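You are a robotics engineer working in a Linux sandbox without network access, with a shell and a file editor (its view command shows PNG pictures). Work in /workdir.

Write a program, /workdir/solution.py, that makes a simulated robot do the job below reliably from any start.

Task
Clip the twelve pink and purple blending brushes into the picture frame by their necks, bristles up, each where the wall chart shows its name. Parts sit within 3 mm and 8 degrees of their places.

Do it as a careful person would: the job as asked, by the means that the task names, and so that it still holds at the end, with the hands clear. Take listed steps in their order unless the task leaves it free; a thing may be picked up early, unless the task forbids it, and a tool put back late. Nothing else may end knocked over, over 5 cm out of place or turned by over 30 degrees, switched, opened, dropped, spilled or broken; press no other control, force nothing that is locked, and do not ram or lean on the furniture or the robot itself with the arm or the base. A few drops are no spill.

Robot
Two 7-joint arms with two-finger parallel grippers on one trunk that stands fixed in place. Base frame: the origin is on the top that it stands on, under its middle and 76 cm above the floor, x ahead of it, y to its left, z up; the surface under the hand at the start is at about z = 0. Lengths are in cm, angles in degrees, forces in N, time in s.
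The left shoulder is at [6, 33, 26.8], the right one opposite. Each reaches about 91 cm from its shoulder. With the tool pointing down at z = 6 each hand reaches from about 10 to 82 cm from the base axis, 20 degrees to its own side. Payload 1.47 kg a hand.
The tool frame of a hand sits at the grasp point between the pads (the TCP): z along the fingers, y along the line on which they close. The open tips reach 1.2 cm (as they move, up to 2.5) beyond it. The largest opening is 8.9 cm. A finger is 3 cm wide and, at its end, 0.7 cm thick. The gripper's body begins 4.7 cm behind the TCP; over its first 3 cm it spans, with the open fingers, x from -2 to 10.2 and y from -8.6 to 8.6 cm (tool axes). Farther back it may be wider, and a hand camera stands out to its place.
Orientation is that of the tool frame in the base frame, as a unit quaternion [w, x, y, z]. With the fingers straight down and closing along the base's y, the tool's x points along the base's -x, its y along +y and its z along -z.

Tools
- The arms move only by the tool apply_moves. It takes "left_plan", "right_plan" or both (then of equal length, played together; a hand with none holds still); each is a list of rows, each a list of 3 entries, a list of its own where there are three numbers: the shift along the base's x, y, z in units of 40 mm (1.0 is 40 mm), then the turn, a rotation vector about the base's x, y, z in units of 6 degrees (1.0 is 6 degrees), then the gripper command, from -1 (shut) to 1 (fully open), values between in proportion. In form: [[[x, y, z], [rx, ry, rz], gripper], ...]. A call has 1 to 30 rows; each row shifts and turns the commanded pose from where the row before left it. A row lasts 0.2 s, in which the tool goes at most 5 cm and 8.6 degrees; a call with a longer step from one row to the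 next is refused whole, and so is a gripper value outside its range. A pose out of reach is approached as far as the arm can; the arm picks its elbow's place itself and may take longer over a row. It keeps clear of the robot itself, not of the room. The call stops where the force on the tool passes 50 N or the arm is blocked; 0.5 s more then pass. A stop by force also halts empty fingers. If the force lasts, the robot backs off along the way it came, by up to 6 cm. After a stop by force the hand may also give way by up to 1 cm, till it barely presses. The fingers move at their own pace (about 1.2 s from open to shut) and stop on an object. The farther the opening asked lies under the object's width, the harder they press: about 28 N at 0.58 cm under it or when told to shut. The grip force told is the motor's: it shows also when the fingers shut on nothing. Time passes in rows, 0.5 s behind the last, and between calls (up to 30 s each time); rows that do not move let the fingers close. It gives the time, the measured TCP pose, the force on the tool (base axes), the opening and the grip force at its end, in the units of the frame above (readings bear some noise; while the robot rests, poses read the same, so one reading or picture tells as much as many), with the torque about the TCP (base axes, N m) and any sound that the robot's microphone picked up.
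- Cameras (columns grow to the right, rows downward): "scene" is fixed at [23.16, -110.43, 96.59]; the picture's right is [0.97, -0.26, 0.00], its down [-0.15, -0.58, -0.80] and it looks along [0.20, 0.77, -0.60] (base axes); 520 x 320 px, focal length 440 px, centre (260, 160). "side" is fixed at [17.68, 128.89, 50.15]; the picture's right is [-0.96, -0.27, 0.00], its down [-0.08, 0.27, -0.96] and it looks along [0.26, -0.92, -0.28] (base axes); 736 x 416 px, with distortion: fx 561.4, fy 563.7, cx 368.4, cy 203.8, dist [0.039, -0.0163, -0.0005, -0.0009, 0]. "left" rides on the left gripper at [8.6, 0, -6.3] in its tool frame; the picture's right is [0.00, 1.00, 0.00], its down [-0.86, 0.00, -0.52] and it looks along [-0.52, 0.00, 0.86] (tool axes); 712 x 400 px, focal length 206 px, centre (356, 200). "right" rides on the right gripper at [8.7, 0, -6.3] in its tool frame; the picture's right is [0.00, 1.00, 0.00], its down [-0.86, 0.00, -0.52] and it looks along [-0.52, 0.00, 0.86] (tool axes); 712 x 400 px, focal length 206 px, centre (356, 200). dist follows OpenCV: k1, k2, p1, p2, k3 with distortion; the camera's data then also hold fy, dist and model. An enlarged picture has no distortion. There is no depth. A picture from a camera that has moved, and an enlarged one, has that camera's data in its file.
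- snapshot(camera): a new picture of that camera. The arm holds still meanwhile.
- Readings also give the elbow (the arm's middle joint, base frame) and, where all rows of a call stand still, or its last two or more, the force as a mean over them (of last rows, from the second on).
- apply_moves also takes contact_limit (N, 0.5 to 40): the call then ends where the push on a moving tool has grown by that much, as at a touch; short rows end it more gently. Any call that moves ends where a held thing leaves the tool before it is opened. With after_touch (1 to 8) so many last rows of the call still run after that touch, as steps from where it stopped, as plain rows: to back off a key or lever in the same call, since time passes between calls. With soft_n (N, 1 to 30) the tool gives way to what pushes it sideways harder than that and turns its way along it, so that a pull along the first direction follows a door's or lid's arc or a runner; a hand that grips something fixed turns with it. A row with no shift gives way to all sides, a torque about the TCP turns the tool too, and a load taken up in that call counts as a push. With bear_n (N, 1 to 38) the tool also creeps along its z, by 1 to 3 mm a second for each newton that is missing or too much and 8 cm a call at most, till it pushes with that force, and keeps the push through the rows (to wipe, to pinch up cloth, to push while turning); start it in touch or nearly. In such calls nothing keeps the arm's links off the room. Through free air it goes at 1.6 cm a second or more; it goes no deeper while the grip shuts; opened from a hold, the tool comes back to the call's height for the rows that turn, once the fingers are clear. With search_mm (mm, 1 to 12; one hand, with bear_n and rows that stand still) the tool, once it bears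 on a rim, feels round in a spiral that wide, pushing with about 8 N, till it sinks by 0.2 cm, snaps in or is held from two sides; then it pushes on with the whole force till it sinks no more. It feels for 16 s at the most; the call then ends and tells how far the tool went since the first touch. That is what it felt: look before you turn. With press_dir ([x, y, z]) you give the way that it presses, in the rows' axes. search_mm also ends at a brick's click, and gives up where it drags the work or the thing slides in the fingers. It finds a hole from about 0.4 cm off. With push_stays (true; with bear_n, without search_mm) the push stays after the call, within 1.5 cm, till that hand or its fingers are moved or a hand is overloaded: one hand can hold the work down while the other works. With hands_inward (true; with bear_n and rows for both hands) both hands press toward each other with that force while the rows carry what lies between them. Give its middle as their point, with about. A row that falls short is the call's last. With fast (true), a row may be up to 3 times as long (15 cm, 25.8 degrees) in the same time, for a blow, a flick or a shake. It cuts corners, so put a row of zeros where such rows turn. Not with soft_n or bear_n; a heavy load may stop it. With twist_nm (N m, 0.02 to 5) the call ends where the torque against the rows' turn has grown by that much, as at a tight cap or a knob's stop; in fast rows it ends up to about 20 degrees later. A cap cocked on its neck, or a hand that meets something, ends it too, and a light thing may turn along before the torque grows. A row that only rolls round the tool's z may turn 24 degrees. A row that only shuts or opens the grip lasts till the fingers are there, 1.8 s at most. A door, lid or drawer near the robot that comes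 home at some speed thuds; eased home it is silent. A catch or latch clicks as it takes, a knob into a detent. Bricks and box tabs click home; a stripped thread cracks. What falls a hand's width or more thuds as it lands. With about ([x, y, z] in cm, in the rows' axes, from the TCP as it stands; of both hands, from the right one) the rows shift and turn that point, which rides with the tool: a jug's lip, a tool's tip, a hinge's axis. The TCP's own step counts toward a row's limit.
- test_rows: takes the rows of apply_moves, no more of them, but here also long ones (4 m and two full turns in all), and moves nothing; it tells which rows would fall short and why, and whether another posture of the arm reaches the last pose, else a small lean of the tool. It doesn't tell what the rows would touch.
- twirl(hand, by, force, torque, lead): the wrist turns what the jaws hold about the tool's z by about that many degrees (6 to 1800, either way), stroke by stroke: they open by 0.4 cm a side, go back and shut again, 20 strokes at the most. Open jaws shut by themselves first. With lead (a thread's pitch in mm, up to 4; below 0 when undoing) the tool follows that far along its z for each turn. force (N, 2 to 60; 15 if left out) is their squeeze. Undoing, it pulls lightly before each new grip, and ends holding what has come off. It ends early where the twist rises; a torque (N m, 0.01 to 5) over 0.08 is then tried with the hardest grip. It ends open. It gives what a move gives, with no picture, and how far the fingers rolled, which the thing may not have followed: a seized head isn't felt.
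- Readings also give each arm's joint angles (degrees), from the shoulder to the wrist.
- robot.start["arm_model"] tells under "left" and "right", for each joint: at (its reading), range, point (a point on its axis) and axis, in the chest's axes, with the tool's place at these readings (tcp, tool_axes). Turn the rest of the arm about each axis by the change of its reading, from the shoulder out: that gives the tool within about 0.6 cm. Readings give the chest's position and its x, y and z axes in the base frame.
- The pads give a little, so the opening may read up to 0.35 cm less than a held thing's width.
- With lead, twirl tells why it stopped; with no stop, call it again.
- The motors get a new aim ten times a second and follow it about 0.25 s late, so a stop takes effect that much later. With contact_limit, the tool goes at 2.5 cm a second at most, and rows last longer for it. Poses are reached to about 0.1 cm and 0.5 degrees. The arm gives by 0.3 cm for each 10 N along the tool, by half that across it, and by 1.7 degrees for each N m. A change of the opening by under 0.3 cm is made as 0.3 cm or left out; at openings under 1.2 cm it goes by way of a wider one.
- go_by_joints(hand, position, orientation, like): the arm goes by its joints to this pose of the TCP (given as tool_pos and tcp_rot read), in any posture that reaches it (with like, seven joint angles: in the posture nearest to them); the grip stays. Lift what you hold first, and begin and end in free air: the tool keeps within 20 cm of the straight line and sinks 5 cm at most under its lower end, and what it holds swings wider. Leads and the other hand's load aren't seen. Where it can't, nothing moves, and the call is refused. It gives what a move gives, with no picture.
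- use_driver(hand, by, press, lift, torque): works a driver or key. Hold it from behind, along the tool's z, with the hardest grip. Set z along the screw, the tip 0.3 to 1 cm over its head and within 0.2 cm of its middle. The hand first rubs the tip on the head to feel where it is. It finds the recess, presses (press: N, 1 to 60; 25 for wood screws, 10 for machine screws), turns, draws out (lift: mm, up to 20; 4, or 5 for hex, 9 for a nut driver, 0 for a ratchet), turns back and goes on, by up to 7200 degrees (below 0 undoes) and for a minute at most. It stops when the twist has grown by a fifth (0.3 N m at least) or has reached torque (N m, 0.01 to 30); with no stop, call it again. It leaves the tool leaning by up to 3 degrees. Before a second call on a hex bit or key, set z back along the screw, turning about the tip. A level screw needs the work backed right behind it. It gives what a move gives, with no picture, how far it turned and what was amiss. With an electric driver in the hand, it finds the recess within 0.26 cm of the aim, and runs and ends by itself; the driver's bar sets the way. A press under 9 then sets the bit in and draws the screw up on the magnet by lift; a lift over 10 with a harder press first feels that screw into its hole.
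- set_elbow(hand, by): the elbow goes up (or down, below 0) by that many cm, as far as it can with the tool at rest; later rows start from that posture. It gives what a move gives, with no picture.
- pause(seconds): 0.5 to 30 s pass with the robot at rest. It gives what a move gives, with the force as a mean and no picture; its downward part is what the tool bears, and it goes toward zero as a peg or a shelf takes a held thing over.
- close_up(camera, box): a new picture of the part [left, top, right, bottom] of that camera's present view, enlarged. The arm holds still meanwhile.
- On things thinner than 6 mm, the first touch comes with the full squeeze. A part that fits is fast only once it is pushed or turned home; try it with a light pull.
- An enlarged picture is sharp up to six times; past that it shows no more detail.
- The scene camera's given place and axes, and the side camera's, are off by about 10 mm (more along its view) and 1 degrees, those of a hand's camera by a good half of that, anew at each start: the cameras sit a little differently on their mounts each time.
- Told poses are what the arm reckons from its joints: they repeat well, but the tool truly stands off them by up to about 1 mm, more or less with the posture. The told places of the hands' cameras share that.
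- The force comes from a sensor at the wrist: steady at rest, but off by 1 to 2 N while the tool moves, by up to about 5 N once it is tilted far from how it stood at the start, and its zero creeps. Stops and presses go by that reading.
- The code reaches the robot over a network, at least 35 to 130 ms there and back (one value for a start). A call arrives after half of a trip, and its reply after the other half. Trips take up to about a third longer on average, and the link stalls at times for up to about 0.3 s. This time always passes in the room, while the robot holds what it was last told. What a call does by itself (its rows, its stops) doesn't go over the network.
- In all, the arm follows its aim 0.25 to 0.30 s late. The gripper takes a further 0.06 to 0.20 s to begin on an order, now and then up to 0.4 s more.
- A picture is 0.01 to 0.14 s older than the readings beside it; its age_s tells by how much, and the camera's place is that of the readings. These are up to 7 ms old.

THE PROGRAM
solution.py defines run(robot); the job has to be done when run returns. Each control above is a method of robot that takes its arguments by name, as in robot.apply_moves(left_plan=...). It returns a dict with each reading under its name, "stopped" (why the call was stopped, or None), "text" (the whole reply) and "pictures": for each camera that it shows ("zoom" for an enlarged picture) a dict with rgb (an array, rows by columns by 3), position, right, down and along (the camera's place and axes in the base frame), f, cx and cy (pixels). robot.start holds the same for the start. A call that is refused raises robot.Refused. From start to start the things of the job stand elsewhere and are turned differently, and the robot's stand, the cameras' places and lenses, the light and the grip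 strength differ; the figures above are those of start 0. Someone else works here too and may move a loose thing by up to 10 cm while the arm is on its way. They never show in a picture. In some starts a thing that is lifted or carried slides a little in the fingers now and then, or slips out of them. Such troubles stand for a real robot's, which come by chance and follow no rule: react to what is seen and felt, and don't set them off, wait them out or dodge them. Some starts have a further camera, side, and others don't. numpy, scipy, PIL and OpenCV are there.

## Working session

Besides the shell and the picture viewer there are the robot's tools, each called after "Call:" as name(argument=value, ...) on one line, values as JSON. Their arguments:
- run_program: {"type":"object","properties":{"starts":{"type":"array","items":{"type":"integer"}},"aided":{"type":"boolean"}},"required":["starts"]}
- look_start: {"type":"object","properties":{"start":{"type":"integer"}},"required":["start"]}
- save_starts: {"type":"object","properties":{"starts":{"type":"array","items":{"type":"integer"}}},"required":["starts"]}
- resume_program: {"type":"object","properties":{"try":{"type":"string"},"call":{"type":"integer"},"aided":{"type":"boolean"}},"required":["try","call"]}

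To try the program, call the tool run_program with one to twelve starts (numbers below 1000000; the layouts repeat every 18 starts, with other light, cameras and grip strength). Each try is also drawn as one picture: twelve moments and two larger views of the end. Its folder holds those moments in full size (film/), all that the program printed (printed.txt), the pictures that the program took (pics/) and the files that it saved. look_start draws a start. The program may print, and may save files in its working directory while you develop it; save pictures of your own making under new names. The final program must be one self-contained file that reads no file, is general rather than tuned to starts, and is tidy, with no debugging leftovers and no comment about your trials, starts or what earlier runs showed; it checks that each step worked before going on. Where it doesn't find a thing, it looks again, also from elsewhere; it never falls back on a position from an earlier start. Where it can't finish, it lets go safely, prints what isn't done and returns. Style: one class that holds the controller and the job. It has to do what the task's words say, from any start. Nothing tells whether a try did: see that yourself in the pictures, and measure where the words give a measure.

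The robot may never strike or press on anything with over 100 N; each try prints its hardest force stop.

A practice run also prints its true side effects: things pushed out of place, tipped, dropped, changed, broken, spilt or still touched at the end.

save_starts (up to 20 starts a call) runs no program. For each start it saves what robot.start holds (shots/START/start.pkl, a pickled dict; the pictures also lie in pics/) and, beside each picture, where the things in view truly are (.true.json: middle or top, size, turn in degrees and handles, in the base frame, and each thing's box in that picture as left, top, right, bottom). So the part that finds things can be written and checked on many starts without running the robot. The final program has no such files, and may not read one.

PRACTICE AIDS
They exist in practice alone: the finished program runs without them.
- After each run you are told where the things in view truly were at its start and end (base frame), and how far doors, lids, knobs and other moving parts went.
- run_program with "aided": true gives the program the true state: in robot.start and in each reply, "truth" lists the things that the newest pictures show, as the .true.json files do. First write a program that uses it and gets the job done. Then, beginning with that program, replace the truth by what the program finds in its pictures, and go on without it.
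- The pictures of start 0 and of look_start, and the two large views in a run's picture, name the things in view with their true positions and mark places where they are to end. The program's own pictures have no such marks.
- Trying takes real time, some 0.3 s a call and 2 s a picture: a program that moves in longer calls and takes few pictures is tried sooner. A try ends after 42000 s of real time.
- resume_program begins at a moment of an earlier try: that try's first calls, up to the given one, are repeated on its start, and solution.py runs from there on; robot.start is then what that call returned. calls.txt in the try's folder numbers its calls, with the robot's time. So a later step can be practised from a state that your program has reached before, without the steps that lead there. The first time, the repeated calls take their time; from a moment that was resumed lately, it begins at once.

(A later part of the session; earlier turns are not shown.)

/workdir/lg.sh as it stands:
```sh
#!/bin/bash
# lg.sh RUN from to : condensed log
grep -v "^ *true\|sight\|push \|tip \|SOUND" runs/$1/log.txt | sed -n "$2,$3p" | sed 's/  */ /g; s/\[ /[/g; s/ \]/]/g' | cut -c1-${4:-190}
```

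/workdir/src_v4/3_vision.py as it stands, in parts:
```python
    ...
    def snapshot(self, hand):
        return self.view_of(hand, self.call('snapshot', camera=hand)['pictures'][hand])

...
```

```bash
cd /workdir; cat src/dev_tail.py build.py tmp/sixth.py; bash lg.sh 028_start131 1 80
```

```text
import pickle, time, traceback, sys, os
np.set_printoptions(suppress=True, precision=2, linewidth=220)
T0 = time.time(); cv2.setNumThreads(1)
LOG = open('log.txt', 'w')
def log(*a):
    print(*a, file=LOG, flush=True)

class Dev(BrushRack):
    def __init__(s, robot):
        super().__init__(robot); s.views = []; s.true = None; s.n = 0
    def call(s, name, **kw):
        s.n += 1; q0 = s.now.get(kw.get('hand', 'left') + '_joint angles')
        r = super().call(name, **kw) if not s.carried else s.call2(name, kw)
        if r.get('truth') is not None: s.true = r['truth']
        if r['stopped'] and ('as much as was asked' not in str(r['stopped']) or kw.get('contact_limit', 0) > 5): log('   STOP', s.now['clock'], name, str(r['stopped'])[:260])
        if name == 'go_by_joints': log('   BY JOINTS', kw['hand'], np.round(kw['position'], 1), np.round(s.now[kw['hand'] + '_joint angles']))
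        if name == 'set_elbow': log('   ELBOW', s.now['clock'], kw['hand'], np.round(q0), np.round(s.now[kw['hand'] + '_joint angles']))
        for k in r:
            if 'sound' in k and r[k]: log('   SOUND', s.now['clock'], r[k])
        return r
    def call2(s, name, kw):
        try: return super().call(name, **kw)
        except RuntimeError:
            log('   SLIP', s.now['clock'], s.now['stopped'], s.pose('left'), s.pose('right')); raise
    def view_of(s, hand, picture):
        v = super().view_of(hand, picture)
        f = sys._getframe(2); v.tag = f.f_code.co_name + '<' + f.f_back.f_code.co_name
        v.hand = hand; v.truth = s.true; v.clock = s.now['clock']; v.k = len(s.views); v.joints = s.now[hand + '_joint angles']
        v.carried = None if s.carried is None else {k: np.copy(x) for k, x in vars(s.carried).items() if isinstance(x, np.ndarray)}
        v.frame = np.copy(s.frame)
        s.views.append(v)
        if len(s.views) > 12: s.views[-12].edges = None
        if s.free is not None:
            for o in s.views[:-12]:
                if o.rgb.ndim == 3: o.rgb = cv2.imencode('.png', o.rgb)[1]
        return v
    def reaches(s, hand, *poses):
        t = s.robot.test_rows(**{hand + '_plan': s.rows(hand, poses, 25, 45)})['text']
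        if 'fall short' in t and sys._getframe(1).f_code.co_name != 'choose_grasp': log('   SHORT', sys._getframe(1).f_code.co_name, hand, s.pose(hand).round(), poses[-1].round(), t[:200].replace('\n', ' '))
        return 'fall short' not in t
    def move(s, hand, *poses, **o):
        r = super().move(hand, *poses, **o)
        if not r and not s.now['stopped'] and sys._getframe(2).f_code.co_name != 'release_frame': log('   MISS', sys._getframe(1).f_code.co_name, hand, poses[-1].round(1), s.pose(hand).round(1), np.round(s.now[hand + '_joint angles']), s.now['text'][:150].replace('\n', ' '))
        return r
    def tb(s):
        return np.array([(*t['centre'], t['yaw'], t['tilt']) for t in s.true or [] if t['name'] == 'blending brush']).reshape(-1, 5)
    def dump(s):
        out = []
        for v in s.views:
            d = dict(vars(v)); d['edges'] = None; d['rgb'] = cv2.imencode('.png', v.rgb)[1] if v.rgb.ndim == 3 else v.rgb; out.append(d)
        plain = lambda L: [vars(b) for b in L]
        pickle.dump(dict(views=out, mount=s.mount, names=s.names, frame=s.frame, clips=s.clips, free=s.free,
                         brushes=plain(s.brushes)), open('dev.pkl', 'wb'))

    def sight(s, hand, index, brush):
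        f0 = s.frame.copy()
        q = super().sight(hand, index, brush)
        log('      sight', s.neck_error(index, brush.pose), 'frame+', (s.frame - f0)[:2], 'held', brush.held, 'op', s.now[hand + '_opening'], 'F', s.now[hand + '_force'], 'Fh', s.now[OTHER[hand] + '_force'], 'q', np.round(s.q, 2))
        s.err(brush.pose); return q
    def clip_near(s, *a):
        r = super().clip_near(*a); s.q = [r[1], 0]; return r
    def advance(s, index, brush):
        if getattr(s, 'troubles', 0) >= getattr(s, 'patience', 25): raise KeyError('too many troubles')
        try: super().advance(index, brush)
        except RuntimeError as e:
            s.troubles = getattr(s, 'troubles', 0) + 1; log(f"  {s.now['clock']:.0f}s v{len(s.views)-1} TROUBLE {e}"); raise
    def fill(s, index):
        r = super().fill(index)
        log(f"{s.now['clock']:.0f}s [{time.time() - T0:.0f}] v{len(s.views) - 1} FILL {index} {index in s.clipped} frame", s.frame)
        return r
    def let_go(s, hand):
        log('      let go', hand, s.carried.pose, np.round(s.now[hand + '_joint angles'])); super().let_go(hand)
    def note_hold(s, hand, brush, grasp):
        super().note_hold(hand, brush, grasp)
        if brush.tumbled: log('      hold', hand, grasp, 'held', brush.held, 'op', s.now[hand + '_opening'])
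    def examine(s, place, points, height, radius):
        r = super().examine(place, points, height, radius)
        log(f"    {s.now['clock']:.0f}s v{len(s.views)-1} examine", place[:2], radius, [(b.pose.round(1).tolist(), round(float(b.quality), 2)) for b in r if radius < 5 or not s.lies_flat(b.pose) and b.quality > 0.4])
        if radius < 5:
            for b in r: s.err(b.pose, 'exam')
        return r
    def fit(s, *a):
        r = super().fit(*a); s.q = [getattr(s, 'q', [0])[0], r[1]]; return r
    def push_in(s, hand, index, lower=0.0):
        log('      push', round(lower, 2), 'F', s.now[hand + '_force']); return super().push_in(hand, index, lower)
    def feel_neck(s, hand, index):
        h = s.carried.held.copy()
        try: super().feel_neck(hand, index)
        finally:
            if s.carried: log('      tip', (s.carried.held - h)[4].round(2), 'F', s.now[hand + '_force'], 'tool', s.pose(hand), 'q', np.round(s.now[hand + '_joint angles']))
    def err(s, pose, tag=''):
        t = s.tb()
        if len(t):
            c = to_base(pose, [0, 0, 0.62]); k = np.linalg.norm(t[:, :3] - c, axis=1).argmin()
            log('         true', tag, t[k], 'seen-true', np.r_[c - t[k, :3], wrap(pose[3] - t[k, 3])])
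    def take(s, hand, brush, *g):
        try: super().take(hand, brush, *g)
        except RuntimeError: log('      failed take', hand, g, brush.pose, s.pose(hand)); raise
        log(f"   {s.now['clock']:.0f}s v{len(s.views)-1} take", hand, brush.pose, brush.grasp, 'op', s.now[hand + '_opening'], 'q', np.round(s.q[1], 2)); s.err(brush.pose, 'take')

def traced(name):
    f = getattr(BrushRack, name)
    def g(s, *a, **k):
        def short(x):
            if isinstance(x, SimpleNamespace): return f'v{x.k}' if hasattr(x, 'k') else 'B' + str(getattr(x, 'pose', ''))
            if isinstance(x, (list, tuple)): return '[' + ','.join(short(y) for y in x[:7]) + ']'
            if isinstance(x, np.ndarray) and x.size > 20: return 'A'
            if isinstance(x, (float, np.floating)): return f'{x:.2f}'
            return str(x)
        s.depth = getattr(s, 'depth', 0) + 1
        try: r = getattr(super(Dev, s), name)(*a, **k)
        except Exception as e:
            log(' ' * s.depth + f"{s.now['clock']:.0f}s v{len(s.views) - 1} {name} FAILED {e}"); raise
        finally: s.depth -= 1
        log(' ' * s.depth + f"{s.now['clock']:.0f}s [{time.time() - T0:.0f}] v{len(s.views) - 1} {name}({', '.join(short(x) for x in a)}) -> {short(r)}")
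        return r
    setattr(Dev, name, g)
for n in TRACE: traced(n)

def run(robot):
    d = Dev(robot); t = time.time()
    try:
        d.run()
    except Exception:
        traceback.print_exc(file=sys.stdout); log(traceback.format_exc())
    finally:
        log('mount', d.mount, 'frame', d.frame)
        if d.clips: log('clips', np.array([compose(d.frame, c) for c in d.clips])[:, [0, 1, 3]].ravel())
        for b in d.brushes: log('loose', b.pose, round(b.quality, 2), None if b.reading is None else (int(b.reading.argmax()), np.sort(b.reading)[-2:]))
        print('real', round(time.time() - t), 'clock', d.now['clock'], 'views', len(d.views), 'calls', d.n)
        d.dump()
import sys,glob
src=''.join(open(f).read() for f in sorted(glob.glob('/workdir/src/[1-9]_*.py')))
if 'final' in sys.argv:
    src+='\n\ndef run(robot):\n    BrushRack(robot).run()\n'
else:
    src+='\nTRACE='+repr(open('/workdir/src/trace.txt').read().split())+open('/workdir/src/dev_tail.py').read()
    for a in sys.argv[1:]:
        if a.endswith('.py'): src+='\n'+open(a).read()
open('/workdir/solution.py','w').write(src); compile(src,'s','exec'); print(src.count('\n'),'lines')
import re
defined=set(re.findall(r'def (\w+)\(',src))|set(re.findall(r'\b(?:self|s)\.(\w+)(?:, self\.\w+)* = ',src))|set(re.findall(r', self\.(\w+) = ',src))
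print('missing:',set(re.findall(r'self\.(\w+)',src))-defined)
import symtable,builtins
top=symtable.symtable(src,'s','exec'); names={x.get_name() for x in top.get_symbols() if x.is_assigned() or x.is_imported()}|set(dir(builtins))
def walk(t):
    for x in t.get_symbols():
        if x.is_global() and x.is_referenced() and x.get_name() not in names: print('undefined',x.get_name(),t.get_name())
    for c in t.get_children(): walk(c)
walk(top)

def _job(s):
    s.prepare()
    for index in (4, 10): s.fill(index)
    for index, n in ((5, 7), (11, 3)):
        for k in range(n):
            s.fill(index)
            if index not in s.clipped: break
            if k == n - 1: break
            brush = s.last_seen[index]; s.clipped.discard(index); s.brushes.append(brush); brush.failed = []
            log('   UNCLIP')
            try:
                s.hold_frame('left', index)
                s.take('right', brush, (HEAD_MIDDLE, 0, 0))
                s.move('right', *[s.tool_for_neck(index, a) for a in (-0.4, -0.8, -1.2, -1.45, MOUTH, MOUTH - 0.2)], stride=0.2)
                if k % 3 == 1:
                    s.move('right', s.pose('right') + [0, -0.5 * (k > 2), 1.5 * (k > 2), 0, 0, 0], stride=0.3); s.let_go('right'); log('   LEFT AT MOUTH')
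                else: s.lay_down('right', index)
            except RuntimeError as e: log('unclip failed', e)
Dev.do_job = _job
Dev.patience = 9
 ELBOW 27.4 right [45. -69. -35. 181. -48. 58. 51.] [43. -68. -32. 181. -45. 57. 50.]
 ELBOW 32.7 right [66. -59. -51. 158. -44. 74. -21.] [31. -40. -20. 161. -15. 58. -46.]
 ELBOW 49.8 left [43. -68. -32. 181. -45. 56. 50.] [43. -68. -32. 181. -45. 56. 50.]
 ELBOW 55.1 left [66. -59. -51. 158. -43. 74. -22.] [30. -40. -20. 161. -15. 58. -47.]
 121s v38 take right [33.79 -31.03 0.58 -5.39 0. -0.] (0.0, 180, 0) op 1.4 q 0.54
 let go right [50.02 -31.03 0.59 -0.12 -0.01 -0.1] [0. 16. 2. 135. -1. 29. 3.]
 143s v41 take right [50.02 -31.06 0.58 0.57 0. 0.] (-3.7, 180, 0) op 1.83 q 0.63
 let go right [52.77 -12.49 1.52 -0.9 0.23 0.34] [15. 20. 10. 127. -7. 34. 31.]
163s [188] v45 FILL 4 True frame [45.1 -6.04 0.9 0.05 0. 0.]
 192s v48 take right [40.35 -47.41 0.58 5.27 0. 0.] (-3.7, 180, 0) op 1.83 q 0.85
 let go right [37.65 -12.18 1.57 1.11 -0.12 -0.01] [23. 1. 14. 154. -1. 25. 37.]
214s [269] v52 FILL 10 True frame [44.98 -6.04 0.9 -0.03 0. 0.]
 245s v55 take right [32.81 -34.37 0.58 -1.49 -0. 0.] (-3.7, 180, 0) op 1.83 q 0.59
 let go right [52.63 -16.32 1.55 -0.12 0.17 0.12] [8. 17. 13. 131. -8. 31. 26.]
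267s [364] v60 FILL 5 True frame [45.14 -6.03 0.9 0.04 0. 0.]
 UNCLIP
 278s v61 take right [52.78 -16.4 1.48 -0.11 -0. 0.] (5.62, 0, 0) op 2.33 q 0
 SLIP 301.9 stopped in row 28 (right hand): the held thing left the tool; the commanded pose is now the measured one [55.2 8.77 10.67 -89.84 -12.18 -0.02] [53.63 -45.98 8.64 57.49 -0.25 -0.2
unclip failed the brush slipped out of the fingers
 324s v70 TROUBLE the frame was not found
 332s v73 examine [56.65 -42.55] 14 [([56.8, -42.3, 2.5, -116.4, 0.1, 4.7], 0.58), ([61.2, -43.4, 2.8, -129.6, 4.3, 6.7], 0.43)]
 358s v76 examine [56.82 -42.31] 3 [([56.8, -42.3, 2.5, -116.0, 0.9, 4.7], 0.59)]
358s [512] v76 search(5, [56.65 -42.55]) -> B[56.84 -42.3 2.49 -116.04 0.91 4.73]
 hold right (0.0, 180, 0) held [-0.02 0. -2.11 180. 0.14 0.] op 1.4
 378s v77 take right [56.91 -42.32 2.49 -116.24 0.91 0.07] (0.0, 180, 0) op 1.4 q 0.2
 MISS travel right [50. -45. 5.7 -135. 0.1 0.] [50.1 -44.9 6.4 -135.6 0.3 0.2] [-3. 13. -12. 131. 5. 36. -63.] clock: 389.4 left_tool_pos: [39.83, 18.64, 29.73] left_tcp_rot: [0.026, 0.97, -
 MISS travel right [46. -46. 5.7 -160. 0.1 0.] [46. -45.9 6.7 -160. 0.1 -0.3] [-4. 7. -14. 138. 4. 35. -41.] clock: 400.3 left_tool_pos: [39.82, 18.64, 29.74] left_tcp_rot: [0.026, 0.97, -0.
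 MISS travel right [54. -39. 5.7 90. 0.1 0.] [54.1 -39.3 5.1 89.6 -0.4 -0.1] [11. 20. -19. 125. 11. 37. 75.] clock: 404.4 left_tool_pos: [39.83, 18.64, 29.73] left_tcp_rot: [0.026, 0.97, -0.
 MISS travel right [46. -46. 5.7 -160. 0.1 0.] [47. -46.4 6.3 -161.3 1.7 1.2] [-10. 8. -8. 139. 2. 31. -39.] clock: 421.7 left_tool_pos: [39.83, 18.63, 29.73] left_tcp_rot: [0.026, 0.97, -0.
 MISS travel right [56.8 -42.3 7.6 63.9 0.1 0.] [55.6 -41.9 6.4 65.3 -1. -0.9] [8. 20. -18. 121. 11. 39. 96.] clock: 426.7 left_tool_pos: [39.84, 18.64, 29.72] left_tcp_rot: [0.026, 0.97, -0
 MISS travel right [50. -45. 5.7 -135. 0.1 0.] [50.8 -45.2 6.8 -135. 1.2 1.5] [-12. 13. -4. 131. 2. 34. -62.] clock: 434.8 left_tool_pos: [39.83, 18.64, 29.73] left_tcp_rot: [0.026, 0.97, -0
 MISS travel right [46. -46. 5.7 -160. 0.1 0.] [46.6 -46.2 6.5 -159.9 1.9 1.3] [-11. 7. -7. 140. 2. 31. -40.] clock: 445.4 left_tool_pos: [39.83, 18.63, 29.73] left_tcp_rot: [0.026, 0.97, -0
 MISS travel right [54. -39. 5.7 90. 0.1 0.] [53.1 -38.7 4.7 90. -1.5 -1.] [4. 18. -11. 128. 9. 34. 76.] clock: 449.9 left_tool_pos: [39.84, 18.64, 29.72] left_tcp_rot: [0.026, 0.97, -0.202,
 MISS travel right [50. -45. 5.7 -135. 0.1 0.] [50.9 -45.2 6.9 -135.1 1. 1.9] [-13. 13. -2. 131. 0. 34. -60.] clock: 454.9 left_tool_pos: [39.83, 18.63, 29.73] left_tcp_rot: [0.026, 0.97, -0
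 MISS travel right [46. -46. 5.7 -160. 0.1 0.] [46.7 -46.3 6.5 -159.7 1.9 1.] [-13. 7. -5. 139. 2. 31. -40.] clock: 465.4 left_tool_pos: [39.83, 18.64, 29.73] left_tcp_rot: [0.026, 0.97, -0.
 MISS travel right [56.8 -42.3 7.6 63.9 0.1 0.] [55.8 -42. 6.6 64. -1.3 -1.2] [5. 20. -16. 121. 10. 38. 98.] clock: 470.2 left_tool_pos: [39.84, 18.63, 29.72] left_tcp_rot: [0.026, 0.97, -0.
 let go right [55.88 -41.98 3.39 -116.07 1.64 1.07] [4. 22. -15. 121. 11. 37. 98.]
475s [742] v77 set_down_here() -> None
 490s v84 examine [55.88 -41.98] 14 [([56.2, -41.4, 3.0, -113.7, -1.7, 4.3], 0.57), ([59.2, -41.6, 3.0, -101.1, -2.2, 10.3], 0.49)]
 514s v87 examine [56.18 -41.37] 3 [([56.2, -41.4, 3.1, -113.7, -2.5, 1.2], 0.59), ([59.2, -41.6, 3.0, -101.2, -0.2, -177.7], 0.56)]
514s [801] v87 search(5, [55.88 -41.98]) -> B[56.17 -41.37 3.09 -113.7 -2.53 1.2]
 hold right (0.0, 180, 0) held [-0.05 0. -2.1 180. 0.08 0.] op 1.43
 534s v88 take right [56.16 -41.27 3.08 -113.66 -2.53 -0.2] (0.0, 180, 0) op 1.43 q 0.13
 MISS travel right [46. -46. 5.7 -160. 0.1 0.] [46.3 -46.2 6.4 -161. 1.3 0.3] [-13. 7. -5. 139. 2. 32. -39.] clock: 556.3 left_tool_pos: [39.83, 18.64, 29.73] left_tcp_rot: [0.026, 0.97, -0.
 MISS travel right [46. -46. 5.7 -160. 0.1 0.] [46.6 -46.2 6.5 -161. 1.4 0.6] [-13. 8. -5. 139. 2. 32. -38.] clock: 577.5 left_tool_pos: [39.83, 18.63, 29.73] left_tcp_rot: [0.026, 0.97, -0.
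 let go right [56.23 -41.32 3.41 -113.99 0.39 -0.07] [7. 23. -17. 119. 11. 39. 97.]
 607s v96 examine [56.23 -41.32] 14 [([56.5, -40.6, 3.0, -111.8, -2.8, -2.2], 0.65), ([59.6, -41.2, 3.0, -100.7, -2.4, 10.0], 0.51)]
 634s v99 examine [56.55 -40.57] 3 [([56.6, -40.6, 3.3, -111.4, -5.4, 6.0], 0.45), ([59.6, -41.7, 3.1, -99.5, 0.3, 15.2], 0.36)]
634s [1021] v99 search(5, [56.23 -41.32]) -> B[56.64 -40.62 3.3 -111.36 -5.4 5.98]
 hold right (0.0, 180, 0) held [-0.15 0. -1.8 180. -0.38 0.] op 1.43
 662s v100 take right [56.62 -40.54 3.29 -111.98 -5.4 0.48] (0.0, 180, 0) op 1.43 q 0.14
 MISS travel right [54. -46.1 5.5 -90. -0.4 0.] [54.2 -46.1 6.3 -89.5 -1.6 0.6] [-14. 19. -1. 122. -2. 38. -104.] clock: 687.9 left_tool_pos: [39.83, 18.64, 29.73] left_tcp_rot: [0.026, 0.97
 let go right [56.56 -40.43 3.65 -111.92 0.13 0.07] [17. 25. -26. 119. 17. 40. 92.]
 752s v107 TROUBLE the frame was not found
 760s v110 examine [56.86 -39.69] 14 [([56.9, -39.6, 2.9, -110.9, -2.2, -0.8], 0.59), ([60.0, -40.4, 3.0, -101.5, -3.6, 7.1], 0.46)]
 778s v113 examine [56.92 -39.6] 3 [([56.9, -39.6, 3.1, -110.9, -2.8, 0.1], 0.57)]
778s [1379] v113 search(5, [56.86 -39.69]) -> B[56.93 -39.63 3.06 -110.86 -2.83 0.05]
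 hold right (0.0, 180, 0) held [-0.07 0. -2.04 180. -0.19 0.] op 1.43
 806s v114 take right [56.96 -39.6 3.05 -111.03 -2.83 -0.] (0.0, 180, 0) op 1.43 q 0.14
 MISS travel right [54. -45.1 5.6 -90. -0.2 0.] [54.2 -45.1 6.3 -90. -0.7 0.6] [-10. 19. -4. 123. 1. 38. -105.] clock: 817.6 left_tool_pos: [39.81, 18.52, 29.65] left_tcp_rot: [0.029, 0.971,
 MISS travel right [47.9 -46. 5.6 -180. -0.2 0.] [48.9 -46.3 6.5 -179.8 1.4 0.3] [-2. 11. -15. 134. 5. 34. -21.] clock: 821.3 left_tool_pos: [39.81, 18.53, 29.65] left_tcp_rot: [0.029, 0.971
 MISS travel right [47.9 -46. 5.6 -180. -0.2 0.] [49.1 -46.2 6.4 179.7 1.8 1.3] [-8. 11. -9. 134. 2. 33. -18.] clock: 839.9 left_tool_pos: [39.81, 18.53, 29.64] left_tcp_rot: [0.029, 0.971, 
 MISS travel right [51.9 -50. 5.6 160. -0.2 0.] [51.2 -49.9 5.8 160.1 -2.1 -0.7] [-9. 19. -12. 123. 7. 40. -6.] clock: 842.0 left_tool_pos: [39.81, 18.53, 29.65] left_tcp_rot: [0.029, 0.971,
 let go right [56.92 -39.62 2.79 -111.51 -0.16 0.16] [14. 25. -22. 118. 14. 39. 94.]
 872s v122 TROUBLE the frame was not found
872s [1685] v122 FILL 5 False frame [45.14 -5.99 0.9 0.04 0. 0.]
 893s v133 TROUBLE the frame was not found
 899s v136 examine [34.9 -51.47] 14 []
 923s v139 examine [34.84 -51.46] 3 [([34.8, -51.5, 0.4, 22.8, 0.2, -6.2], 0.66), ([35.3, -49.0, 0.5, 23.2, 1.2, -0.7], 0.61), ([34.7, -49.2, 2.6, 23.8, -18.5, 179.0], 0.41), ([34.1, -51.4, 
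936s [1873] v140 search(11, [34.9 -51.47]) -> B[34.89 -51.43 0.58 23.02 0. 0.]
 948s v144 TROUBLE the frame was not found
 955s v147 examine [34.89 -51.43] 14 []
 974s v150 examine [34.85 -51.46] 3 [([34.8, -51.5, 0.5, 22.9, -0.3, -4.8], 0.72), ([35.3, -49.0, 0.6, 23.4, 1.0, 3.3], 0.61), ([33.9, -51.5, 3.2, 26.7, -24.9, -3.5], 0.37)]
984s [2022] v151 search(11, [34.89 -51.43]) -> B[34.88 -51.42 0.58 23.1 -0. -0.]
 998s v155 TROUBLE the frame was not found
 1004s v158 examine [34.88 -51.42] 14 []
 1026s v161 examine [34.8 -51.48] 3 [([34.8, -51.5, 0.6, 22.8, -0.2, -7.3], 0.71), ([35.2, -49.0, 0.6, 23.5, 1.3, 3.3], 0.6), ([34.2, -51.4, 2.9, 25.7, -18.7, 177.2], 0.39)]
1038s [2194] v162 search(11, [34.88 -51.42]) -> B[34.88 -51.4 0.58 23.01 0. 0.]
 1050s v166 TROUBLE the frame was not found
 1057s v169 examine [34.88 -51.4] 14 []
```

```bash
cd /workdir; sed -n 1,200p runs/028_start131/log.txt | grep -n "UNCLIP" -B22 -A14 | sed 's/  */ /g' | cut -c1-230 | head -60; grep -n "" runs/028_start131/calls.txt | sed -n 1,3p; ls runs/028_start131; awk '$2>275 && $2<305' runs/028_start131/calls.txt | cut -c1-200 | head -40
```

```text
31- true [ 37.6 -12.2 2.1 1. 0. ] seen-true [0.05 0.02 0.09 0.11]
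32- let go right [ 37.65 -12.18 1.57 1.11 -0.12 -0.01] [ 23. 1. 14. 154. -1. 25. 37.]
33- sight [-0.03 -0.04 0. -0.81] frame+ [-0.04 0.04] held [ -3.76 0.04 -2.1 179.85 0.22 0.22] op 2.51 F [0.6, -0.1, 0.8] Fh [-5.3, 1.4, 20.8] q [0.54 0.71]
34- true [ 37.6 -12.2 2.1 1. 0. ] seen-true [-0.05 0.03 0. 0.16]
35-214s [269] v52 FILL 10 True frame [44.98 -6.04 0.9 -0.03 0. 0. ]
36- 245s v55 take right [ 32.81 -34.37 0.58 -1.49 -0. 0. ] (-3.7, 180, 0) op 1.83 q 0.59
37- true take [ 32.8 -34.4 1.2 -2. 0. ] seen-true [ 0.01 0.03 -0. 0.51]
38- sight [-0.14 -2.65 3.29 0.1 ] frame+ [0.18 0.12] held [ -3.7 -0.02 -2.1 -179.69 0.03 0.11] op 1.83 F [0.3, -0.1, 0.5] Fh [-5.7, 2.2, 20.4] q [0.62 0.32]
39- true [ 52.5 -18.8 5.4 0. 16. ] seen-true [0. 0.04 0.03 0.14]
40- tip 0.43 F [0.3, -0.3, 0.9] tool [ 48.86 -16.25 4.31 179.66 0.12 0.23] q [ 9. 17. 12. 131. -7. 33. 27.]
41- sight [ 0.05 -1.88 0.34 -1.13] frame+ [ 0.02 -0.02] held [ -3.7 0.04 -2.15 178.93 0.86 0.11] op 1.83 F [-0.1, 0.0, 1.1] Fh [-5.7, 2.4, 20.7] q [0.72 0.49]
42- true [ 52.7 -17.9 2.4 0. 16. ] seen-true [ 0.02 -0.04 0.06 -1.09]
43- push -0.01 F [-0.1, 0.0, 1.1]
44- sight [-0.04 -0.18 0.08 -0.75] frame+ [-0.02 -0.02] held [ -3.7 0.16 -2.15 178.26 0.86 0.1 ] op 1.83 F [0.2, -1.7, 2.9] Fh [-5.8, 2.4, 20.6] q [0.44 0.55]
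45- true [ 52.6 -16.4 2.1 0. 0. ] seen-true [-0. -0.06 0.08 -0.71]
46- push 0.0 F [0.2, -1.7, 2.9]
47- sight [ 0. -0.01 0.06 -0.15] frame+ [0. 0.] held [ -3.7 0.13 -2.15 178.28 0.86 0.1 ] op 1.83 F [-0.2, -1.2, 3.6] Fh [-5.5, 2.5, 20.7] q [0.42 0.54]
48- true [ 52.6 -16.3 2.1 0. 0. ] seen-true [ 0.04 -0.02 0.07 -0.12]
49- let go right [ 52.63 -16.32 1.55 -0.12 0.17 0.12] [ 8. 17. 13. 131. -8. 31. 26.]
50- sight [-0.07 0.05 0. 0.1 ] frame+ [0.02 0.02] held [ -3.7 0.13 -2.15 178.28 0.86 0.1 ] op 2.51 F [0.5, -0.3, 0.6] Fh [-5.5, 2.4, 20.7] q [0.54 0.66]
51- true [ 52.6 -16.2 2.1 0. 0. ] seen-true [-0.02 -0.05 0. 0.14]
52-267s [364] v60 FILL 5 True frame [45.14 -6.03 0.9 0.04 0. 0. ]
53: UNCLIP
54- 278s v61 take right [ 52.78 -16.4 1.48 -0.11 -0. 0. ] (5.62, 0, 0) op 2.33 q 0
55- true take [ 52.6 -16.3 2.1 -1. 0. ] seen-true [ 0.18 -0.1 0. 0.89]
56- SLIP 301.9 stopped in row 28 (right hand): the held thing left the tool; the commanded pose is now the measured one [ 55.2 8.77 10.67 -89.84 -12.18 -0.02] [ 53.63 -45.98 8.64 57.49 -0.25 -0.27]
57-unclip failed the brush slipped out of the fingers
58- 324s v70 TROUBLE the frame was not found
59- 332s v73 examine [ 56.65 -42.55] 14 [([56.8, -42.3, 2.5, -116.4, 0.1, 4.7], 0.58), ([61.2, -43.4, 2.8, -129.6, 4.3, 6.7], 0.43)]
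60- 358s v76 examine [ 56.82 -42.31] 3 [([56.8, -42.3, 2.5, -116.0, 0.9, 4.7], 0.59)]
61- true exam [ 56.7 -42.2 3.1 -116. 5. ] seen-true [ 0.09 -0.08 0.01 -0.04]
62-358s [512] v76 search(5, [ 56.65 -42.55]) -> B[ 56.84 -42.3 2.49 -116.04 0.91 4.73]
63- hold right (0.0, 180, 0) held [ -0.02 0. -2.11 180. 0.14 0. ] op 1.4
64- 378s v77 take right [ 56.91 -42.32 2.49 -116.24 0.91 0.07] (0.0, 180, 0) op 1.4 q 0.2
65- true take [ 56.8 -42.2 3.1 -117. 5. ] seen-true [ 0.1 -0.13 0.01 0.76]
66- MISS travel right [ 50. -45. 5.7 -135. 0.1 0. ] [ 50.1 -44.9 6.4 -135.6 0.3 0.2] [ -3. 13. -12. 131. 5. 36. -63.] clock: 389.4 left_tool_pos: [39.83, 18.64, 29.73] left_tcp_rot: [0.026, 0.97, -0.202, 0.131] left_force: [-0.2, 
67- MISS travel right [ 46. -46. 5.7 -160. 0.1 0. ] [ 46. -45.9 6.7 -160. 0.1 -0.3] [ -4. 7. -14. 138. 4. 35. -41.] clock: 400.3 left_tool_pos: [39.82, 18.64, 29.74] left_tcp_rot: [0.026, 0.97, -0.202, 0.131] left_force: [0.2, -0.
1:1 0.1 s test_rows
2:2 6.0 s apply_moves
3:3 6.1 s test_rows
calls.txt
dev.pkl
film
film.png
log.txt
pics
printed.txt
solution.py
214 277.2 s apply_moves
215 278.5 s apply_moves
216 281.7 s apply_moves
217 283.3 s apply_moves
218 284.4 s apply_moves
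219 284.5 s test_rows
220 284.6 s test_rows
221 286.3 s apply_moves
222 287.6 s apply_moves
223 287.7 s test_rows
224 287.9 s test_rows
225 291.4 s apply_moves
226 292.4 s apply_moves
227 292.5 s test_rows
228 292.7 s test_rows
229 294.1 s apply_moves
230 295.3 s apply_moves
231 295.4 s test_rows
232 295.6 s test_rows
233 301.9 s apply_moves
234 302.1 s test_rows
```

```bash
cd /workdir; grep -v "^ *true" runs/028_start137/log.txt | sed 's/  */ /g; s/\[ /[/g; s/ \]/]/g' | grep -v "ELBOW\|let go\|tip " | cut -c1-110 | sed -n 1,200p
```

```text
 119s v38 take right [28.68 -26.09 0.58 -5.04 -0. -0.] (0.0, 180, 0) op 1.45 q 0.5
 138s v41 take right [44.04 -26.11 0.58 -0. -0. 0.] (-3.7, 180, 0) op 1.85 q 0.62
 sight [-0.13 -1.99 3.15 1.37] frame+ [0.12 -0.42] held [-3.79 0.04 -1.95 -179.27 0.11 0.23] op 1.85 F [0.2, -
 sight [0.01 -1.75 0.05 0.07] frame+ [0.02 -0.02] held [-3.79 0.05 -1.94 -179.42 -0.06 0.23] op 1.85 F [0.1, 0
 push 0.09 F [0.1, 0.0, 0.1]
 sight [-0.06 -0.06 0.03 0.] frame+ [0. 0.06] held [-3.79 0.07 -1.94 -179.94 -0.05 0.24] op 1.85 F [-0.1, -0.1
 sight [0.1 -0.09 0. -0.06] frame+ [-0.08 0.] held [-3.79 0.07 -1.94 -179.94 -0.05 0.24] op 2.52 F [0.2, -0.1,
158s [188] v45 FILL 4 True frame [39.87 -1.38 0.9 -0.09 0. 0.]
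 189s v48 take right [29.23 -42.79 0.58 20.15 0. 0.] (-3.7, 180, 0) op 1.85 q 0.65
 sight [-0.12 -2.49 3.07 -0.7] frame+ [0.2 -0.06] held [-3.76 0.06 -2.06 179.98 -0.02 0.11] op 1.85 F [-0.1, 0
 sight [0.04 -1.82 0.05 -0.56] frame+ [0.02 -0.02] held [-3.76 0.06 -2.04 -180. -0.26 0.11] op 1.85 F [-0.2, -
 push 0.06 F [-0.2, -0.2, 0.1]
 sight [-0.02 -0.06 -0.01 -0.47] frame+ [0. 0.04] held [-3.76 0.1 -2.04 179.52 -0.26 0.12] op 1.85 F [0.2, -0.
 sight [0.02 -0.08 -0. -0.62] frame+ [-0.08 0.] held [-3.76 0.1 -2.04 179.52 -0.26 0.12] op 2.52 F [0.1, 0.4, 
209s [271] v52 FILL 10 True frame [39.95 -1.08 0.9 -0.13 0. 0.]
 242s v55 take right [27.66 -29.3 0.58 -1.38 0. 0.] (-3.3000000000000003, 180, 0) op 1.88 q 0.58
 sight [-0.16 -2.28 3.16 -1.24] frame+ [0.16 -0.46] held [-3.28 0.16 -2.06 179.02 0.32 0.03] op 1.88 F [0.1, 0
 sight [0.02 -1.63 0.36 0.43] frame+ [0. 0.02] held [-3.28 0.13 -2.03 179.21 -0.17 0.03] op 1.88 F [-0.2, -0.3
 push -0.1 F [-0.2, -0.3, -0.2]
 STOP 258.7 apply_moves stopped in row 8 (right hand): the force on the tool changed by as much as was asked; 
 sight [0.09 -1.36 0.31 -2.44] frame+ [-0.04 -0.02] held [-3.28 0.13 -2.03 179.17 -0.17 0.03] op 1.88 F [0.3, 
 sight [-0.16 -1.75 0.34 0.63] frame+ [0.04 0.02] held [-3.28 0.09 -2.02 179.42 -0.22 0.02] op 1.88 F [0.2, 2.
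 push -0.05 F [0.2, 2.0, 2.2]
 STOP 263.9 apply_moves stopped in row 8 (right hand): the force on the tool changed by as much as was asked; 
 sight [0.14 -1.56 0.4 -2.21] frame+ [-0.02 -0.02] held [-3.28 0.08 -2.02 179.4 -0.22 0.02] op 1.88 F [0.7, 0.
 STOP 266.7 apply_moves stopped in row 5 (right hand): the force on the tool changed by as much as was asked; 
 sight [0.04 -1.79 0.29 0.32] frame+ [0.02 0.04] held [-3.28 0.09 -2.02 179.57 -0.25 0.01] op 1.88 F [0.9, 0.7
 push 0.05 F [0.9, 0.7, 0.6]
 STOP 269.5 apply_moves stopped in row 9 (right hand): the force on the tool changed by as much as was asked; 
 sight [0.02 -1.46 0.4 -2.82] frame+ [-0.02 -0.02] held [-3.28 0.14 -2.02 179.36 -0.25 0.01] op 1.88 F [0.2, 0
 271s v62 TROUBLE the neck does not go under the tongue
 290s v65 examine [46.04 -23.97] 14 []
 312s v68 examine [45.94 -23.91] 3 [([45.9, -23.9, 0.3, 0.7, 0.5, 4.4], 0.62)]
317s [451] v70 search(5, [46.04 -23.97]) -> B[45.97 -23.89 0.58 0.88 -0. 0.]
 344s v72 take right [46.03 -23.86 0.58 0.34 -0. -0.] (-3.7, 180, 0) op 1.88 q 0.63
 sight [-0.06 -2.01 3.17 0.76] frame+ [0.14 -0.44] held [-3.77 0.08 -2.11 -179.66 -0.29 0.22] op 1.88 F [-0.3,
 sight [-0.07 -1.67 0.27 0.31] frame+ [0.02 0.] held [-3.77 0.04 -2.09 -179.73 -0.51 0.22] op 1.88 F [0.2, 0.6
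 push -0.03 F [0.2, 0.6, 0.3]
 STOP 359.1 apply_moves stopped in row 12 (right hand): the force on the tool changed by as much as was asked;
 sight [0.14 -1.58 0.34 -3.98] frame+ [-0.02 -0.04] held [-3.77 0.12 -2.09 179.25 -0.5 0.23] op 1.88 F [-0.5, 
 sight [-0.01 -1.77 0.26 0.51] frame+ [0.02 0.04] held [-3.77 0.09 -2.08 179.42 -0.53 0.22] op 1.88 F [0.1, 0.
 push -0.02 F [0.1, 0.1, 0.6]
 sight [-0.04 -0.18 0.02 -1.58] frame+ [0. 0.02] held [-3.77 0.16 -2.08 178.1 -0.52 0.23] op 1.93 F [-0.3, -0.
 push 0.0 F [-0.3, -0.5, 0.8]
 sight [0.04 0.06 0.02 -0.22] frame+ [0.02 0.] held [-3.77 0.14 -2.08 177.97 -0.52 0.23] op 1.88 F [-0.1, -0.3
 sight [0.13 0.08 0. 0.52] frame+ [-0.12 -0.02] held [-3.77 0.14 -2.08 177.97 -0.52 0.23] op 2.55 F [0.4, -0.4
370s [543] v79 FILL 5 True frame [39.91 -1.52 0.9 -0.2 0. 0.]
 UNCLIP
 failed take right ((5.62, 0, 0),) [47.68 -11.39 1.48 0.35 0. 0.] [53.22 -11.58 9.12 0.34 0.11 0.34]
unclip failed the fingers did not get the brush
 396s v83 take right [47.64 -11.38 1.48 0.34 0. -0.] (-3.7, 180, 0) op 1.85 q 0
 sight [0.05 0.07 -0. 0.44] frame+ [0.08 -0.02] held [-3.65 0.05 -2.07 179.83 0.34 0.34] op 1.85 F [0.0, 0.2, 
 sight [0.15 0.07 0. 0.61] frame+ [-0.08 0.02] held [-3.65 0.05 -2.07 179.83 0.34 0.34] op 2.52 F [0.2, 0.1, 0
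399s [607] v85 FILL 5 True frame [39.93 -1.49 0.9 -0.26 0. 0.]
 UNCLIP
 411s v86 take right [47.71 -11.56 1.48 0.46 -0. 0.] (5.62, 0, 0) op 2.35 q 0
 LEFT AT MOUTH
 436s v89 take right [47.45 -13.33 1.48 -1.49 0. 0.] (5.62, 0, 0) op 2.6 q 0
 sight [0.24 -1.99 0. -0.46] frame+ [-0.08 0.] held [-5.57 -0.39 -3.14 -0.17 0.23 -0.12] op 2.6 F [0.0, 0.9, -
 sight [-0.03 -1.71 -0.02 0.08] frame+ [0. 0.02] held [-5.57 -0.35 -3.13 0.05 0.19 -0.12] op 2.6 F [-0.1, 0.0,
 push 0.15 F [-0.1, 0.0, 0.0]
 MISS push_in right [52.8 -11.5 4.7 -1.3 -0.2 0.1] [52.9 -12.1 4.6 -1.3 -0.4 -0.7] [20. 24. 4. 118. -4. 38. -1
 sight [-0.13 -1.08 -0.08 -0.28] frame+ [0.24 0.38] held [-5.57 -0.4 -3.13 -0.23 0.19 -0.12] op 2.6 F [0.3, -8
 push 0.0 F [0.3, -8.2, 0.0]
 sight [-0.97 -0.84 -0.09 0.23] frame+ [1. 0.48] held [-5.57 -0.44 -3.13 0.29 0.19 -0.12] op 2.6 F [0.6, -12.1
 449s v94 TROUBLE the brush does not sit as it should
 463s v97 examine [47.49 -11.7] 14 []
 483s v100 examine [47.69 -12.52] 3 [([47.8, -12.6, 1.3, 0.5, 1.7, -1.7], 0.49), ([44.1, -13.5, 2.1, 175.8, 8.
490s [775] v102 search(5, [47.49 -11.7]) -> B[47.71 -12.5 1.48 0.21 0. 0.]
 520s v104 take right [47.82 -12.49 1.48 0.23 0. 0.] (5.62, 0, 0) op 2.33 q 0
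 sight [0.26 -1.27 0. 0.41] frame+ [-0.06 0.] held [-5.7 0. -3.2 -0.08 0. -0.] op 2.33 F [-0.3, 2.0, 1.1] Fh [
 523s v105 TROUBLE something is in the way before the clip
 546s v108 examine [46. -23.92] 14 []
 572s v111 examine [45.75 -23.93] 3 [([45.8, -24.0, 0.4, 0.3, 0.1, 2.7], 0.66)]
576s [897] v113 search(5, [46. -23.92]) -> B[45.82 -23.93 0.58 0.18 -0. 0.]
 603s v115 take right [45.83 -23.99 0.58 0.34 -0. -0.] (-3.7, 180, 0) op 1.85 q 0.66
 sight [-0.02 -1.98 3.21 0.67] frame+ [0.12 -0.46] held [-3.68 0.07 -2.02 -179.48 0.02 -0.14] op 1.85 F [-0.2,
 sight [-0.05 -1.76 0.36 0.02] frame+ [0.04 0.02] held [-3.68 0.04 -2.04 -179.65 0.41 -0.13] op 1.85 F [-1.0, 
 push -0.15 F [-1.0, 0.5, 0.4]
 sight [0.01 -0.34 0.01 -2.34] frame+ [-0.06 0.04] held [-3.68 0.12 -2.04 178.42 0.42 -0.15] op 1.85 F [-0.5, 
 push 0.0 F [-0.5, -1.3, -0.4]
 sight [-0. 0.09 0.08 0.17] frame+ [0.02 0.] held [-3.68 0.16 -2.04 178.29 0.42 -0.15] op 1.85 F [-0.3, -0.1, 
 sight [0.08 0.08 0. 0.56] frame+ [-0.08 0.] held [-3.68 0.16 -2.04 178.29 0.42 -0.15] op 2.52 F [-0.4, 0.1, 0
623s [975] v120 FILL 5 True frame [40.05 -1.25 0.9 -0.5 0. 0.]
 UNCLIP
 634s v121 take right [47.76 -11.38 1.48 0.34 -0. 0.] (5.62, 0, 0) op 2.35 q 0
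 681s v125 take right [45.99 -23.76 0.58 -1.49 -0. 0.] (-3.7, 180, 0) op 1.85 q 0.61
 sight [-0.1 -2.17 3.13 -0.08] frame+ [0.12 -0.42] held [-3.74 0.09 -2.1 -179.96 0.11 0.46] op 1.85 F [-0.5, 0
 sight [0.02 -1.75 0.39 -0.17] frame+ [-0.02 0.] held [-3.74 0.09 -2.06 179.82 -0.43 0.46] op 1.85 F [-0.3, 0.
 push -0.12 F [-0.3, 0.3, -0.5]
 sight [-0.07 -0.18 0.01 -1.26] frame+ [0.02 0.04] held [-3.74 0.09 -2.06 178.5 -0.41 0.48] op 1.85 F [-0.1, -
 push 0.0 F [-0.1, -0.4, -0.1]
 sight [-0.01 0.04 -0.01 -0.02] frame+ [0. -0.02] held [-3.74 0.16 -2.06 178.37 -0.41 0.48] op 1.85 F [-0.6, 0
 sight [0.07 0.09 0. 0.37] frame+ [-0.04 0.02] held [-3.74 0.16 -2.06 178.37 -0.41 0.48] op 2.52 F [-0.7, 0.6,
701s [1100] v130 FILL 5 True frame [40.05 -1.45 0.9 -1.03 0. 0.]
 UNCLIP
 712s v131 take right [47.61 -11.62 1.48 -0.69 -0. -0.] (5.62, 0, 0) op 2.35 q 0
 762s v135 take right [45.93 -23.9 0.58 -0.8 -0. 0.] (-3.7, 180, 0) op 1.88 q 0.59
 sight [-0.1 -2.23 3.21 -0.34] frame+ [0.12 -0.4] held [-3.64 0.09 -2.12 179.68 -0.06 -0.33] op 1.88 F [-0.8, 
 sight [0.07 -1.74 0.25 0.17] frame+ [0. 0.] held [-3.64 0.06 -2.12 179.7 0.01 -0.33] op 1.85 F [-0.3, 0.2, 0.
 push 0.0 F [-0.3, 0.2, 0.4]
 sight [-0.15 -0.22 0.02 -1.7] frame+ [0.02 0.] held [-3.64 0.15 -2.12 178.37 0. -0.33] op 1.88 F [-0.1, -1.2,
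 push 0.0 F [-0.1, -1.2, -0.2]
 sight [0.07 0.09 0.04 0.32] frame+ [0. 0.02] held [-3.64 0.17 -2.12 178.21 -0. -0.33] op 1.88 F [-0.9, 0.0, -
 sight [0.16 0.13 0. 0.85] frame+ [-0.1 0.] held [-3.64 0.17 -2.12 178.21 -0. -0.33] op 2.55 F [-0.2, -0.5, -0
782s [1222] v140 FILL 5 True frame [39.93 -1.75 0.9 -1.88 0. 0.]
 UNCLIP
 794s v141 take right [47.49 -12.06 1.48 -1.15 -0. 0.] (5.62, 0, 0) op 2.33 q 0
 LEFT AT MOUTH
 819s v144 take right [47.15 -13.6 1.48 -3.78 0. 0.] (5.62, 180, 0) op 2.45 q 0
 859s v148 take right [46.13 -25.79 0.58 0.11 -0. 0.] (-3.7, 180, 0) op 1.85 q 0.57
 sight [-0.04 -2.11 3.13 0.48] frame+ [0.12 -0.38] held [-3.73 -0. -2.02 -179.29 -0.04 0.09] op 1.85 F [-0.5, 
 sight [-0.05 -1.8 0.38 -0.03] frame+ [0. 0.] held [-3.73 0.07 -2.02 -179.51 -0.15 0.09] op 1.85 F [-0.3, -0.1
 push -0.11 F [-0.3, -0.1, 0.4]
 sight [0.09 -0.35 0.04 -2.53] frame+ [-0.02 0.02] held [-3.73 0.18 -2.02 178.13 -0.14 0.1] op 1.85 F [-0.7, -
 push 0.0 F [-0.7, -1.3, 0.1]
 sight [-0.02 0.18 0.05 0.14] frame+ [0.04 -0.02] held [-3.73 0.17 -2.02 178.05 -0.14 0.1] op 1.85 F [-0.4, -0
 push 0.0 F [-0.4, -0.2, -0.2]
 sight [0. -0. 0.08 0.17] frame+ [-0.02 0.02] held [-3.73 0.16 -2.02 178.2 -0.14 0.1] op 1.85 F [-0.7, -0.4, 0
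 sight [0.02 0. 0. 0.4] frame+ [-0.04 0.04] held [-3.73 0.16 -2.02 178.2 -0.14 0.1] op 2.52 F [-0.6, -0.7, 0.4
879s [1408] v154 FILL 5 True frame [39.87 -1.95 0.9 -2.54 0. 0.]
 UNCLIP
 890s v155 take right [47.14 -12.36 1.48 -2.18 0. 0.] (5.62, 0, 0) op 2.33 q 0
 939s v159 take right [45.98 -25. 0.58 -0.92 -0. -0.] (-3.7, 180, 0) op 1.85 q 0.61
 sight [-0.06 -2.2 3.22 0.16] frame+ [0.1 -0.4] held [-3.74 0.04 -2.04 -179.79 -0.16 0.22] op 1.85 F [-0.5, 0.
 sight [-0.04 -1.77 0.34 0.31] frame+ [0. 0.02] held [-3.74 0.05 -2.08 -179.71 0.32 0.22] op 1.85 F [-0.4, 0.3
 push -0.11 F [-0.4, 0.3, 0.5]
 sight [-0.06 -0.21 0.01 -1.94] frame+ [0.02 0.04] held [-3.74 0.06 -2.08 178.59 0.33 0.22] op 1.85 F [-0.1, -
 push 0.0 F [-0.1, -1.3, 0.1]
 sight [0.03 -0.04 0.01 -0.08] frame+ [0.02 -0.02] held [-3.74 0.16 -2.08 178.38 0.33 0.22] op 1.85 F [0.6, -0
 sight [-0. -0.02 0. 0.12] frame+ [-0.04 0.04] held [-3.74 0.16 -2.08 178.38 0.33 0.22] op 2.52 F [-0.5, -0.2,
959s [1548] v164 FILL 5 True frame [39.81 -2.18 0.9 -3.15 0. 0.]
 987s v167 take right [27.25 -37.92 0.58 4.03 -0. 0.] (1.8, 180, -20) op 0.72 q 0.55
 1010s v170 take right [37.79 -42.08 0.58 -19.92 0. -0.] (-3.7, 180, 0) op 1.85 q 0.7
 sight [-0.22 -2.62 3.23 0.47] frame+ [0.28 0.] held [-3.72 0.01 -2.1 -179.71 0.2 0.07] op 1.85 F [-1.1, 0.1, 
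 sight [-0.06 -1.82 0.15 0.92] frame+ [0.02 0.02] held [-3.72 0.04 -2.14 -179.31 0.68 0.07] op 1.85 F [-0.7, 0
 push 0.01 F [-0.7, 0.2, 0.2]
 sight [-0.03 0.03 0.02 -0.] frame+ [0. 0.] held [-3.72 0. -2.14 -179.59 0.68 0.06] op 1.85 F [-0.6, -0.2, 0.2
 sight [-0.09 -0.05 0. -0.36] frame+ [-0.02 -0.02] held [-3.72 0. -2.14 -179.59 0.68 0.06] op 2.52 F [-0.5, 0.
1030s [1708] v174 FILL 11 True frame [39.99 -1.87 0.9 -3.13 0. 0.]
 UNCLIP
 1041s v175 take right [31.57 -11.11 1.48 -4.59 0. 0.] (5.62, 0, 0) op 2.55 q 0
 1093s v179 take right [44.18 -26. 0.58 -0. -0. 0.] (-3.7, 180, 0) op 1.85 q 0.64
 sight [-0.1 -2.43 3.23 0.71] frame+ [0.22 -0.1] held [-3.73 0.07 -2.03 -179.8 -0.04 -0.35] op 1.85 F [-1.0, 0
 sight [0.03 -1.78 0.1 0.61] frame+ [0. -0.02] held [-3.73 0.05 -2.04 -179.33 0.03 -0.36] op 1.85 F [-1.1, 0.2
 push 0.13 F [-1.1, 0.2, 0.1]
 sight [-0.05 0.02 0.04 0.62] frame+ [0. 0.08] held [-3.73 0.03 -2.04 -179.34 0.03 -0.36] op 1.85 F [-1.1, 0.0
 sight [-0.02 -0.04 0. 0.2] frame+ [-0.12 0.] held [-3.73 0.03 -2.04 -179.34 0.03 -0.36] op 2.52 F [-0.8, 0.2,
1113s [1874] v183 FILL 11 True frame [39.82 -2.16 0.9 -3.51 0. 0.]
 UNCLIP
 1124s v184 take right [31.44 -11.39 1.48 -4.7 0. 0.] (5.62, 0, 0) op 2.55 q 0
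 LEFT AT MOUTH
 1146s v187 take right [31.42 -13.27 1.48 -4.13 -0. -0.] (5.62, 180, 0) op 2.55 q 0
 1188s v191 take right [44.15 -25.99 0.58 -2.18 0. 0.] (-3.7, 180, 0) op 1.88 q 0.64
 sight [-0.16 -2.59 3.1 0.94] frame+ [0.18 0.02] held [-3.75 0.07 -2.14 -179.74 0.07 -0.12] op 1.88 F [-0.5, 0
 sight [0.01 -1.68 0.08 1.09] frame+ [0.02 -0.02] held [-3.75 0.05 -2.1 -179.33 -0.54 -0.13] op 1.88 F [-1.2, 
 push 0.12 F [-1.2, -0.2, 0.9]
 sight [0. -0.08 -0.02 -0.51] frame+ [-0.02 0.] held [-3.75 0.09 -2.1 179.94 -0.54 -0.12] op 1.88 F [-1.0, 0.1
 sight [-0.06 -0.15 0. -0.65] frame+ [-0.06 0.04] held [-3.75 0.09 -2.1 179.94 -0.54 -0.12] op 2.55 F [-0.8, -
1208s [2106] v195 FILL 11 True frame [39.92 -2.37 0.9 -3.55 0. 0.]
mount {'left': array([0.07, -0.57, 0.39, -0.64, -0.29, 0.21]), 'right': array([0.33, -0.12, -0.43, -0.05, 0.15
clips [51.35 7.2 -1.05 51.08 2.83 -2.55 50.89 -1.52 -3.55 50.6 -6.11 -5.55 50.41 -9.51 -4.55 50.03 -13.11 -3.5
 -8.34 -2.05 34.68 -11.96 -5.05]
loose [27.39 -22.78 0.58 8.81 -0. -0.] 0.55 (3, array([0.4 , 0.76]))
loose [27.96 -35.39 0.58 4.54 0. 0.] 0.71 (9, array([0.47, 0.74]))
loose [27.69 -32.42 0.58 2.01 -0. -0.] 0.39 (8, array([0.5 , 0.75]))
loose [15.28 -35.62 0.58 266.5 -0. 0.] 0.58 (7, array([0.57, 0.72]))
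loose [17.78 30.8 0.58 271.05 -0. 0.] 0.6 (6, array([0.51, 0.76]))
loose [32.38 30.56 0.58 -1.09 0. 0.] 0.56 (0, array([0.46, 0.76]))
loose [32.69 26.94 0.58 8.66 0. -0.] 0.5 (1, array([0.51, 0.72]))
loose [32.02 34.26 0.58 359.06 -0. -0.] 0.48 None
loose [31.36 22.65 0.58 348.69 -0. 0.] 0.47 (2, array([0.57, 0.7]))
```

```bash
cd /workdir; cat > solution.py <<'E'
def run(robot):
    s = robot.start
    print(s['right_tool_pos'], s['right_force'], s['right_wrist_torque'], s['right_opening'])
    r = robot.pause(seconds=1)
    print(r['right_force'], r['right_wrist_torque'])
    robot.snapshot(camera='right')
    for k in range(4):
        r = robot.apply_moves(right_plan=[[[0, 0, -0.3], [0, 0, 0], -1]])
        print(r['right_tool_pos'], r['right_force'], r['right_wrist_torque'], r['right_opening'])
    raise SystemExit('probe only')
E
```

```text
(no output)
```

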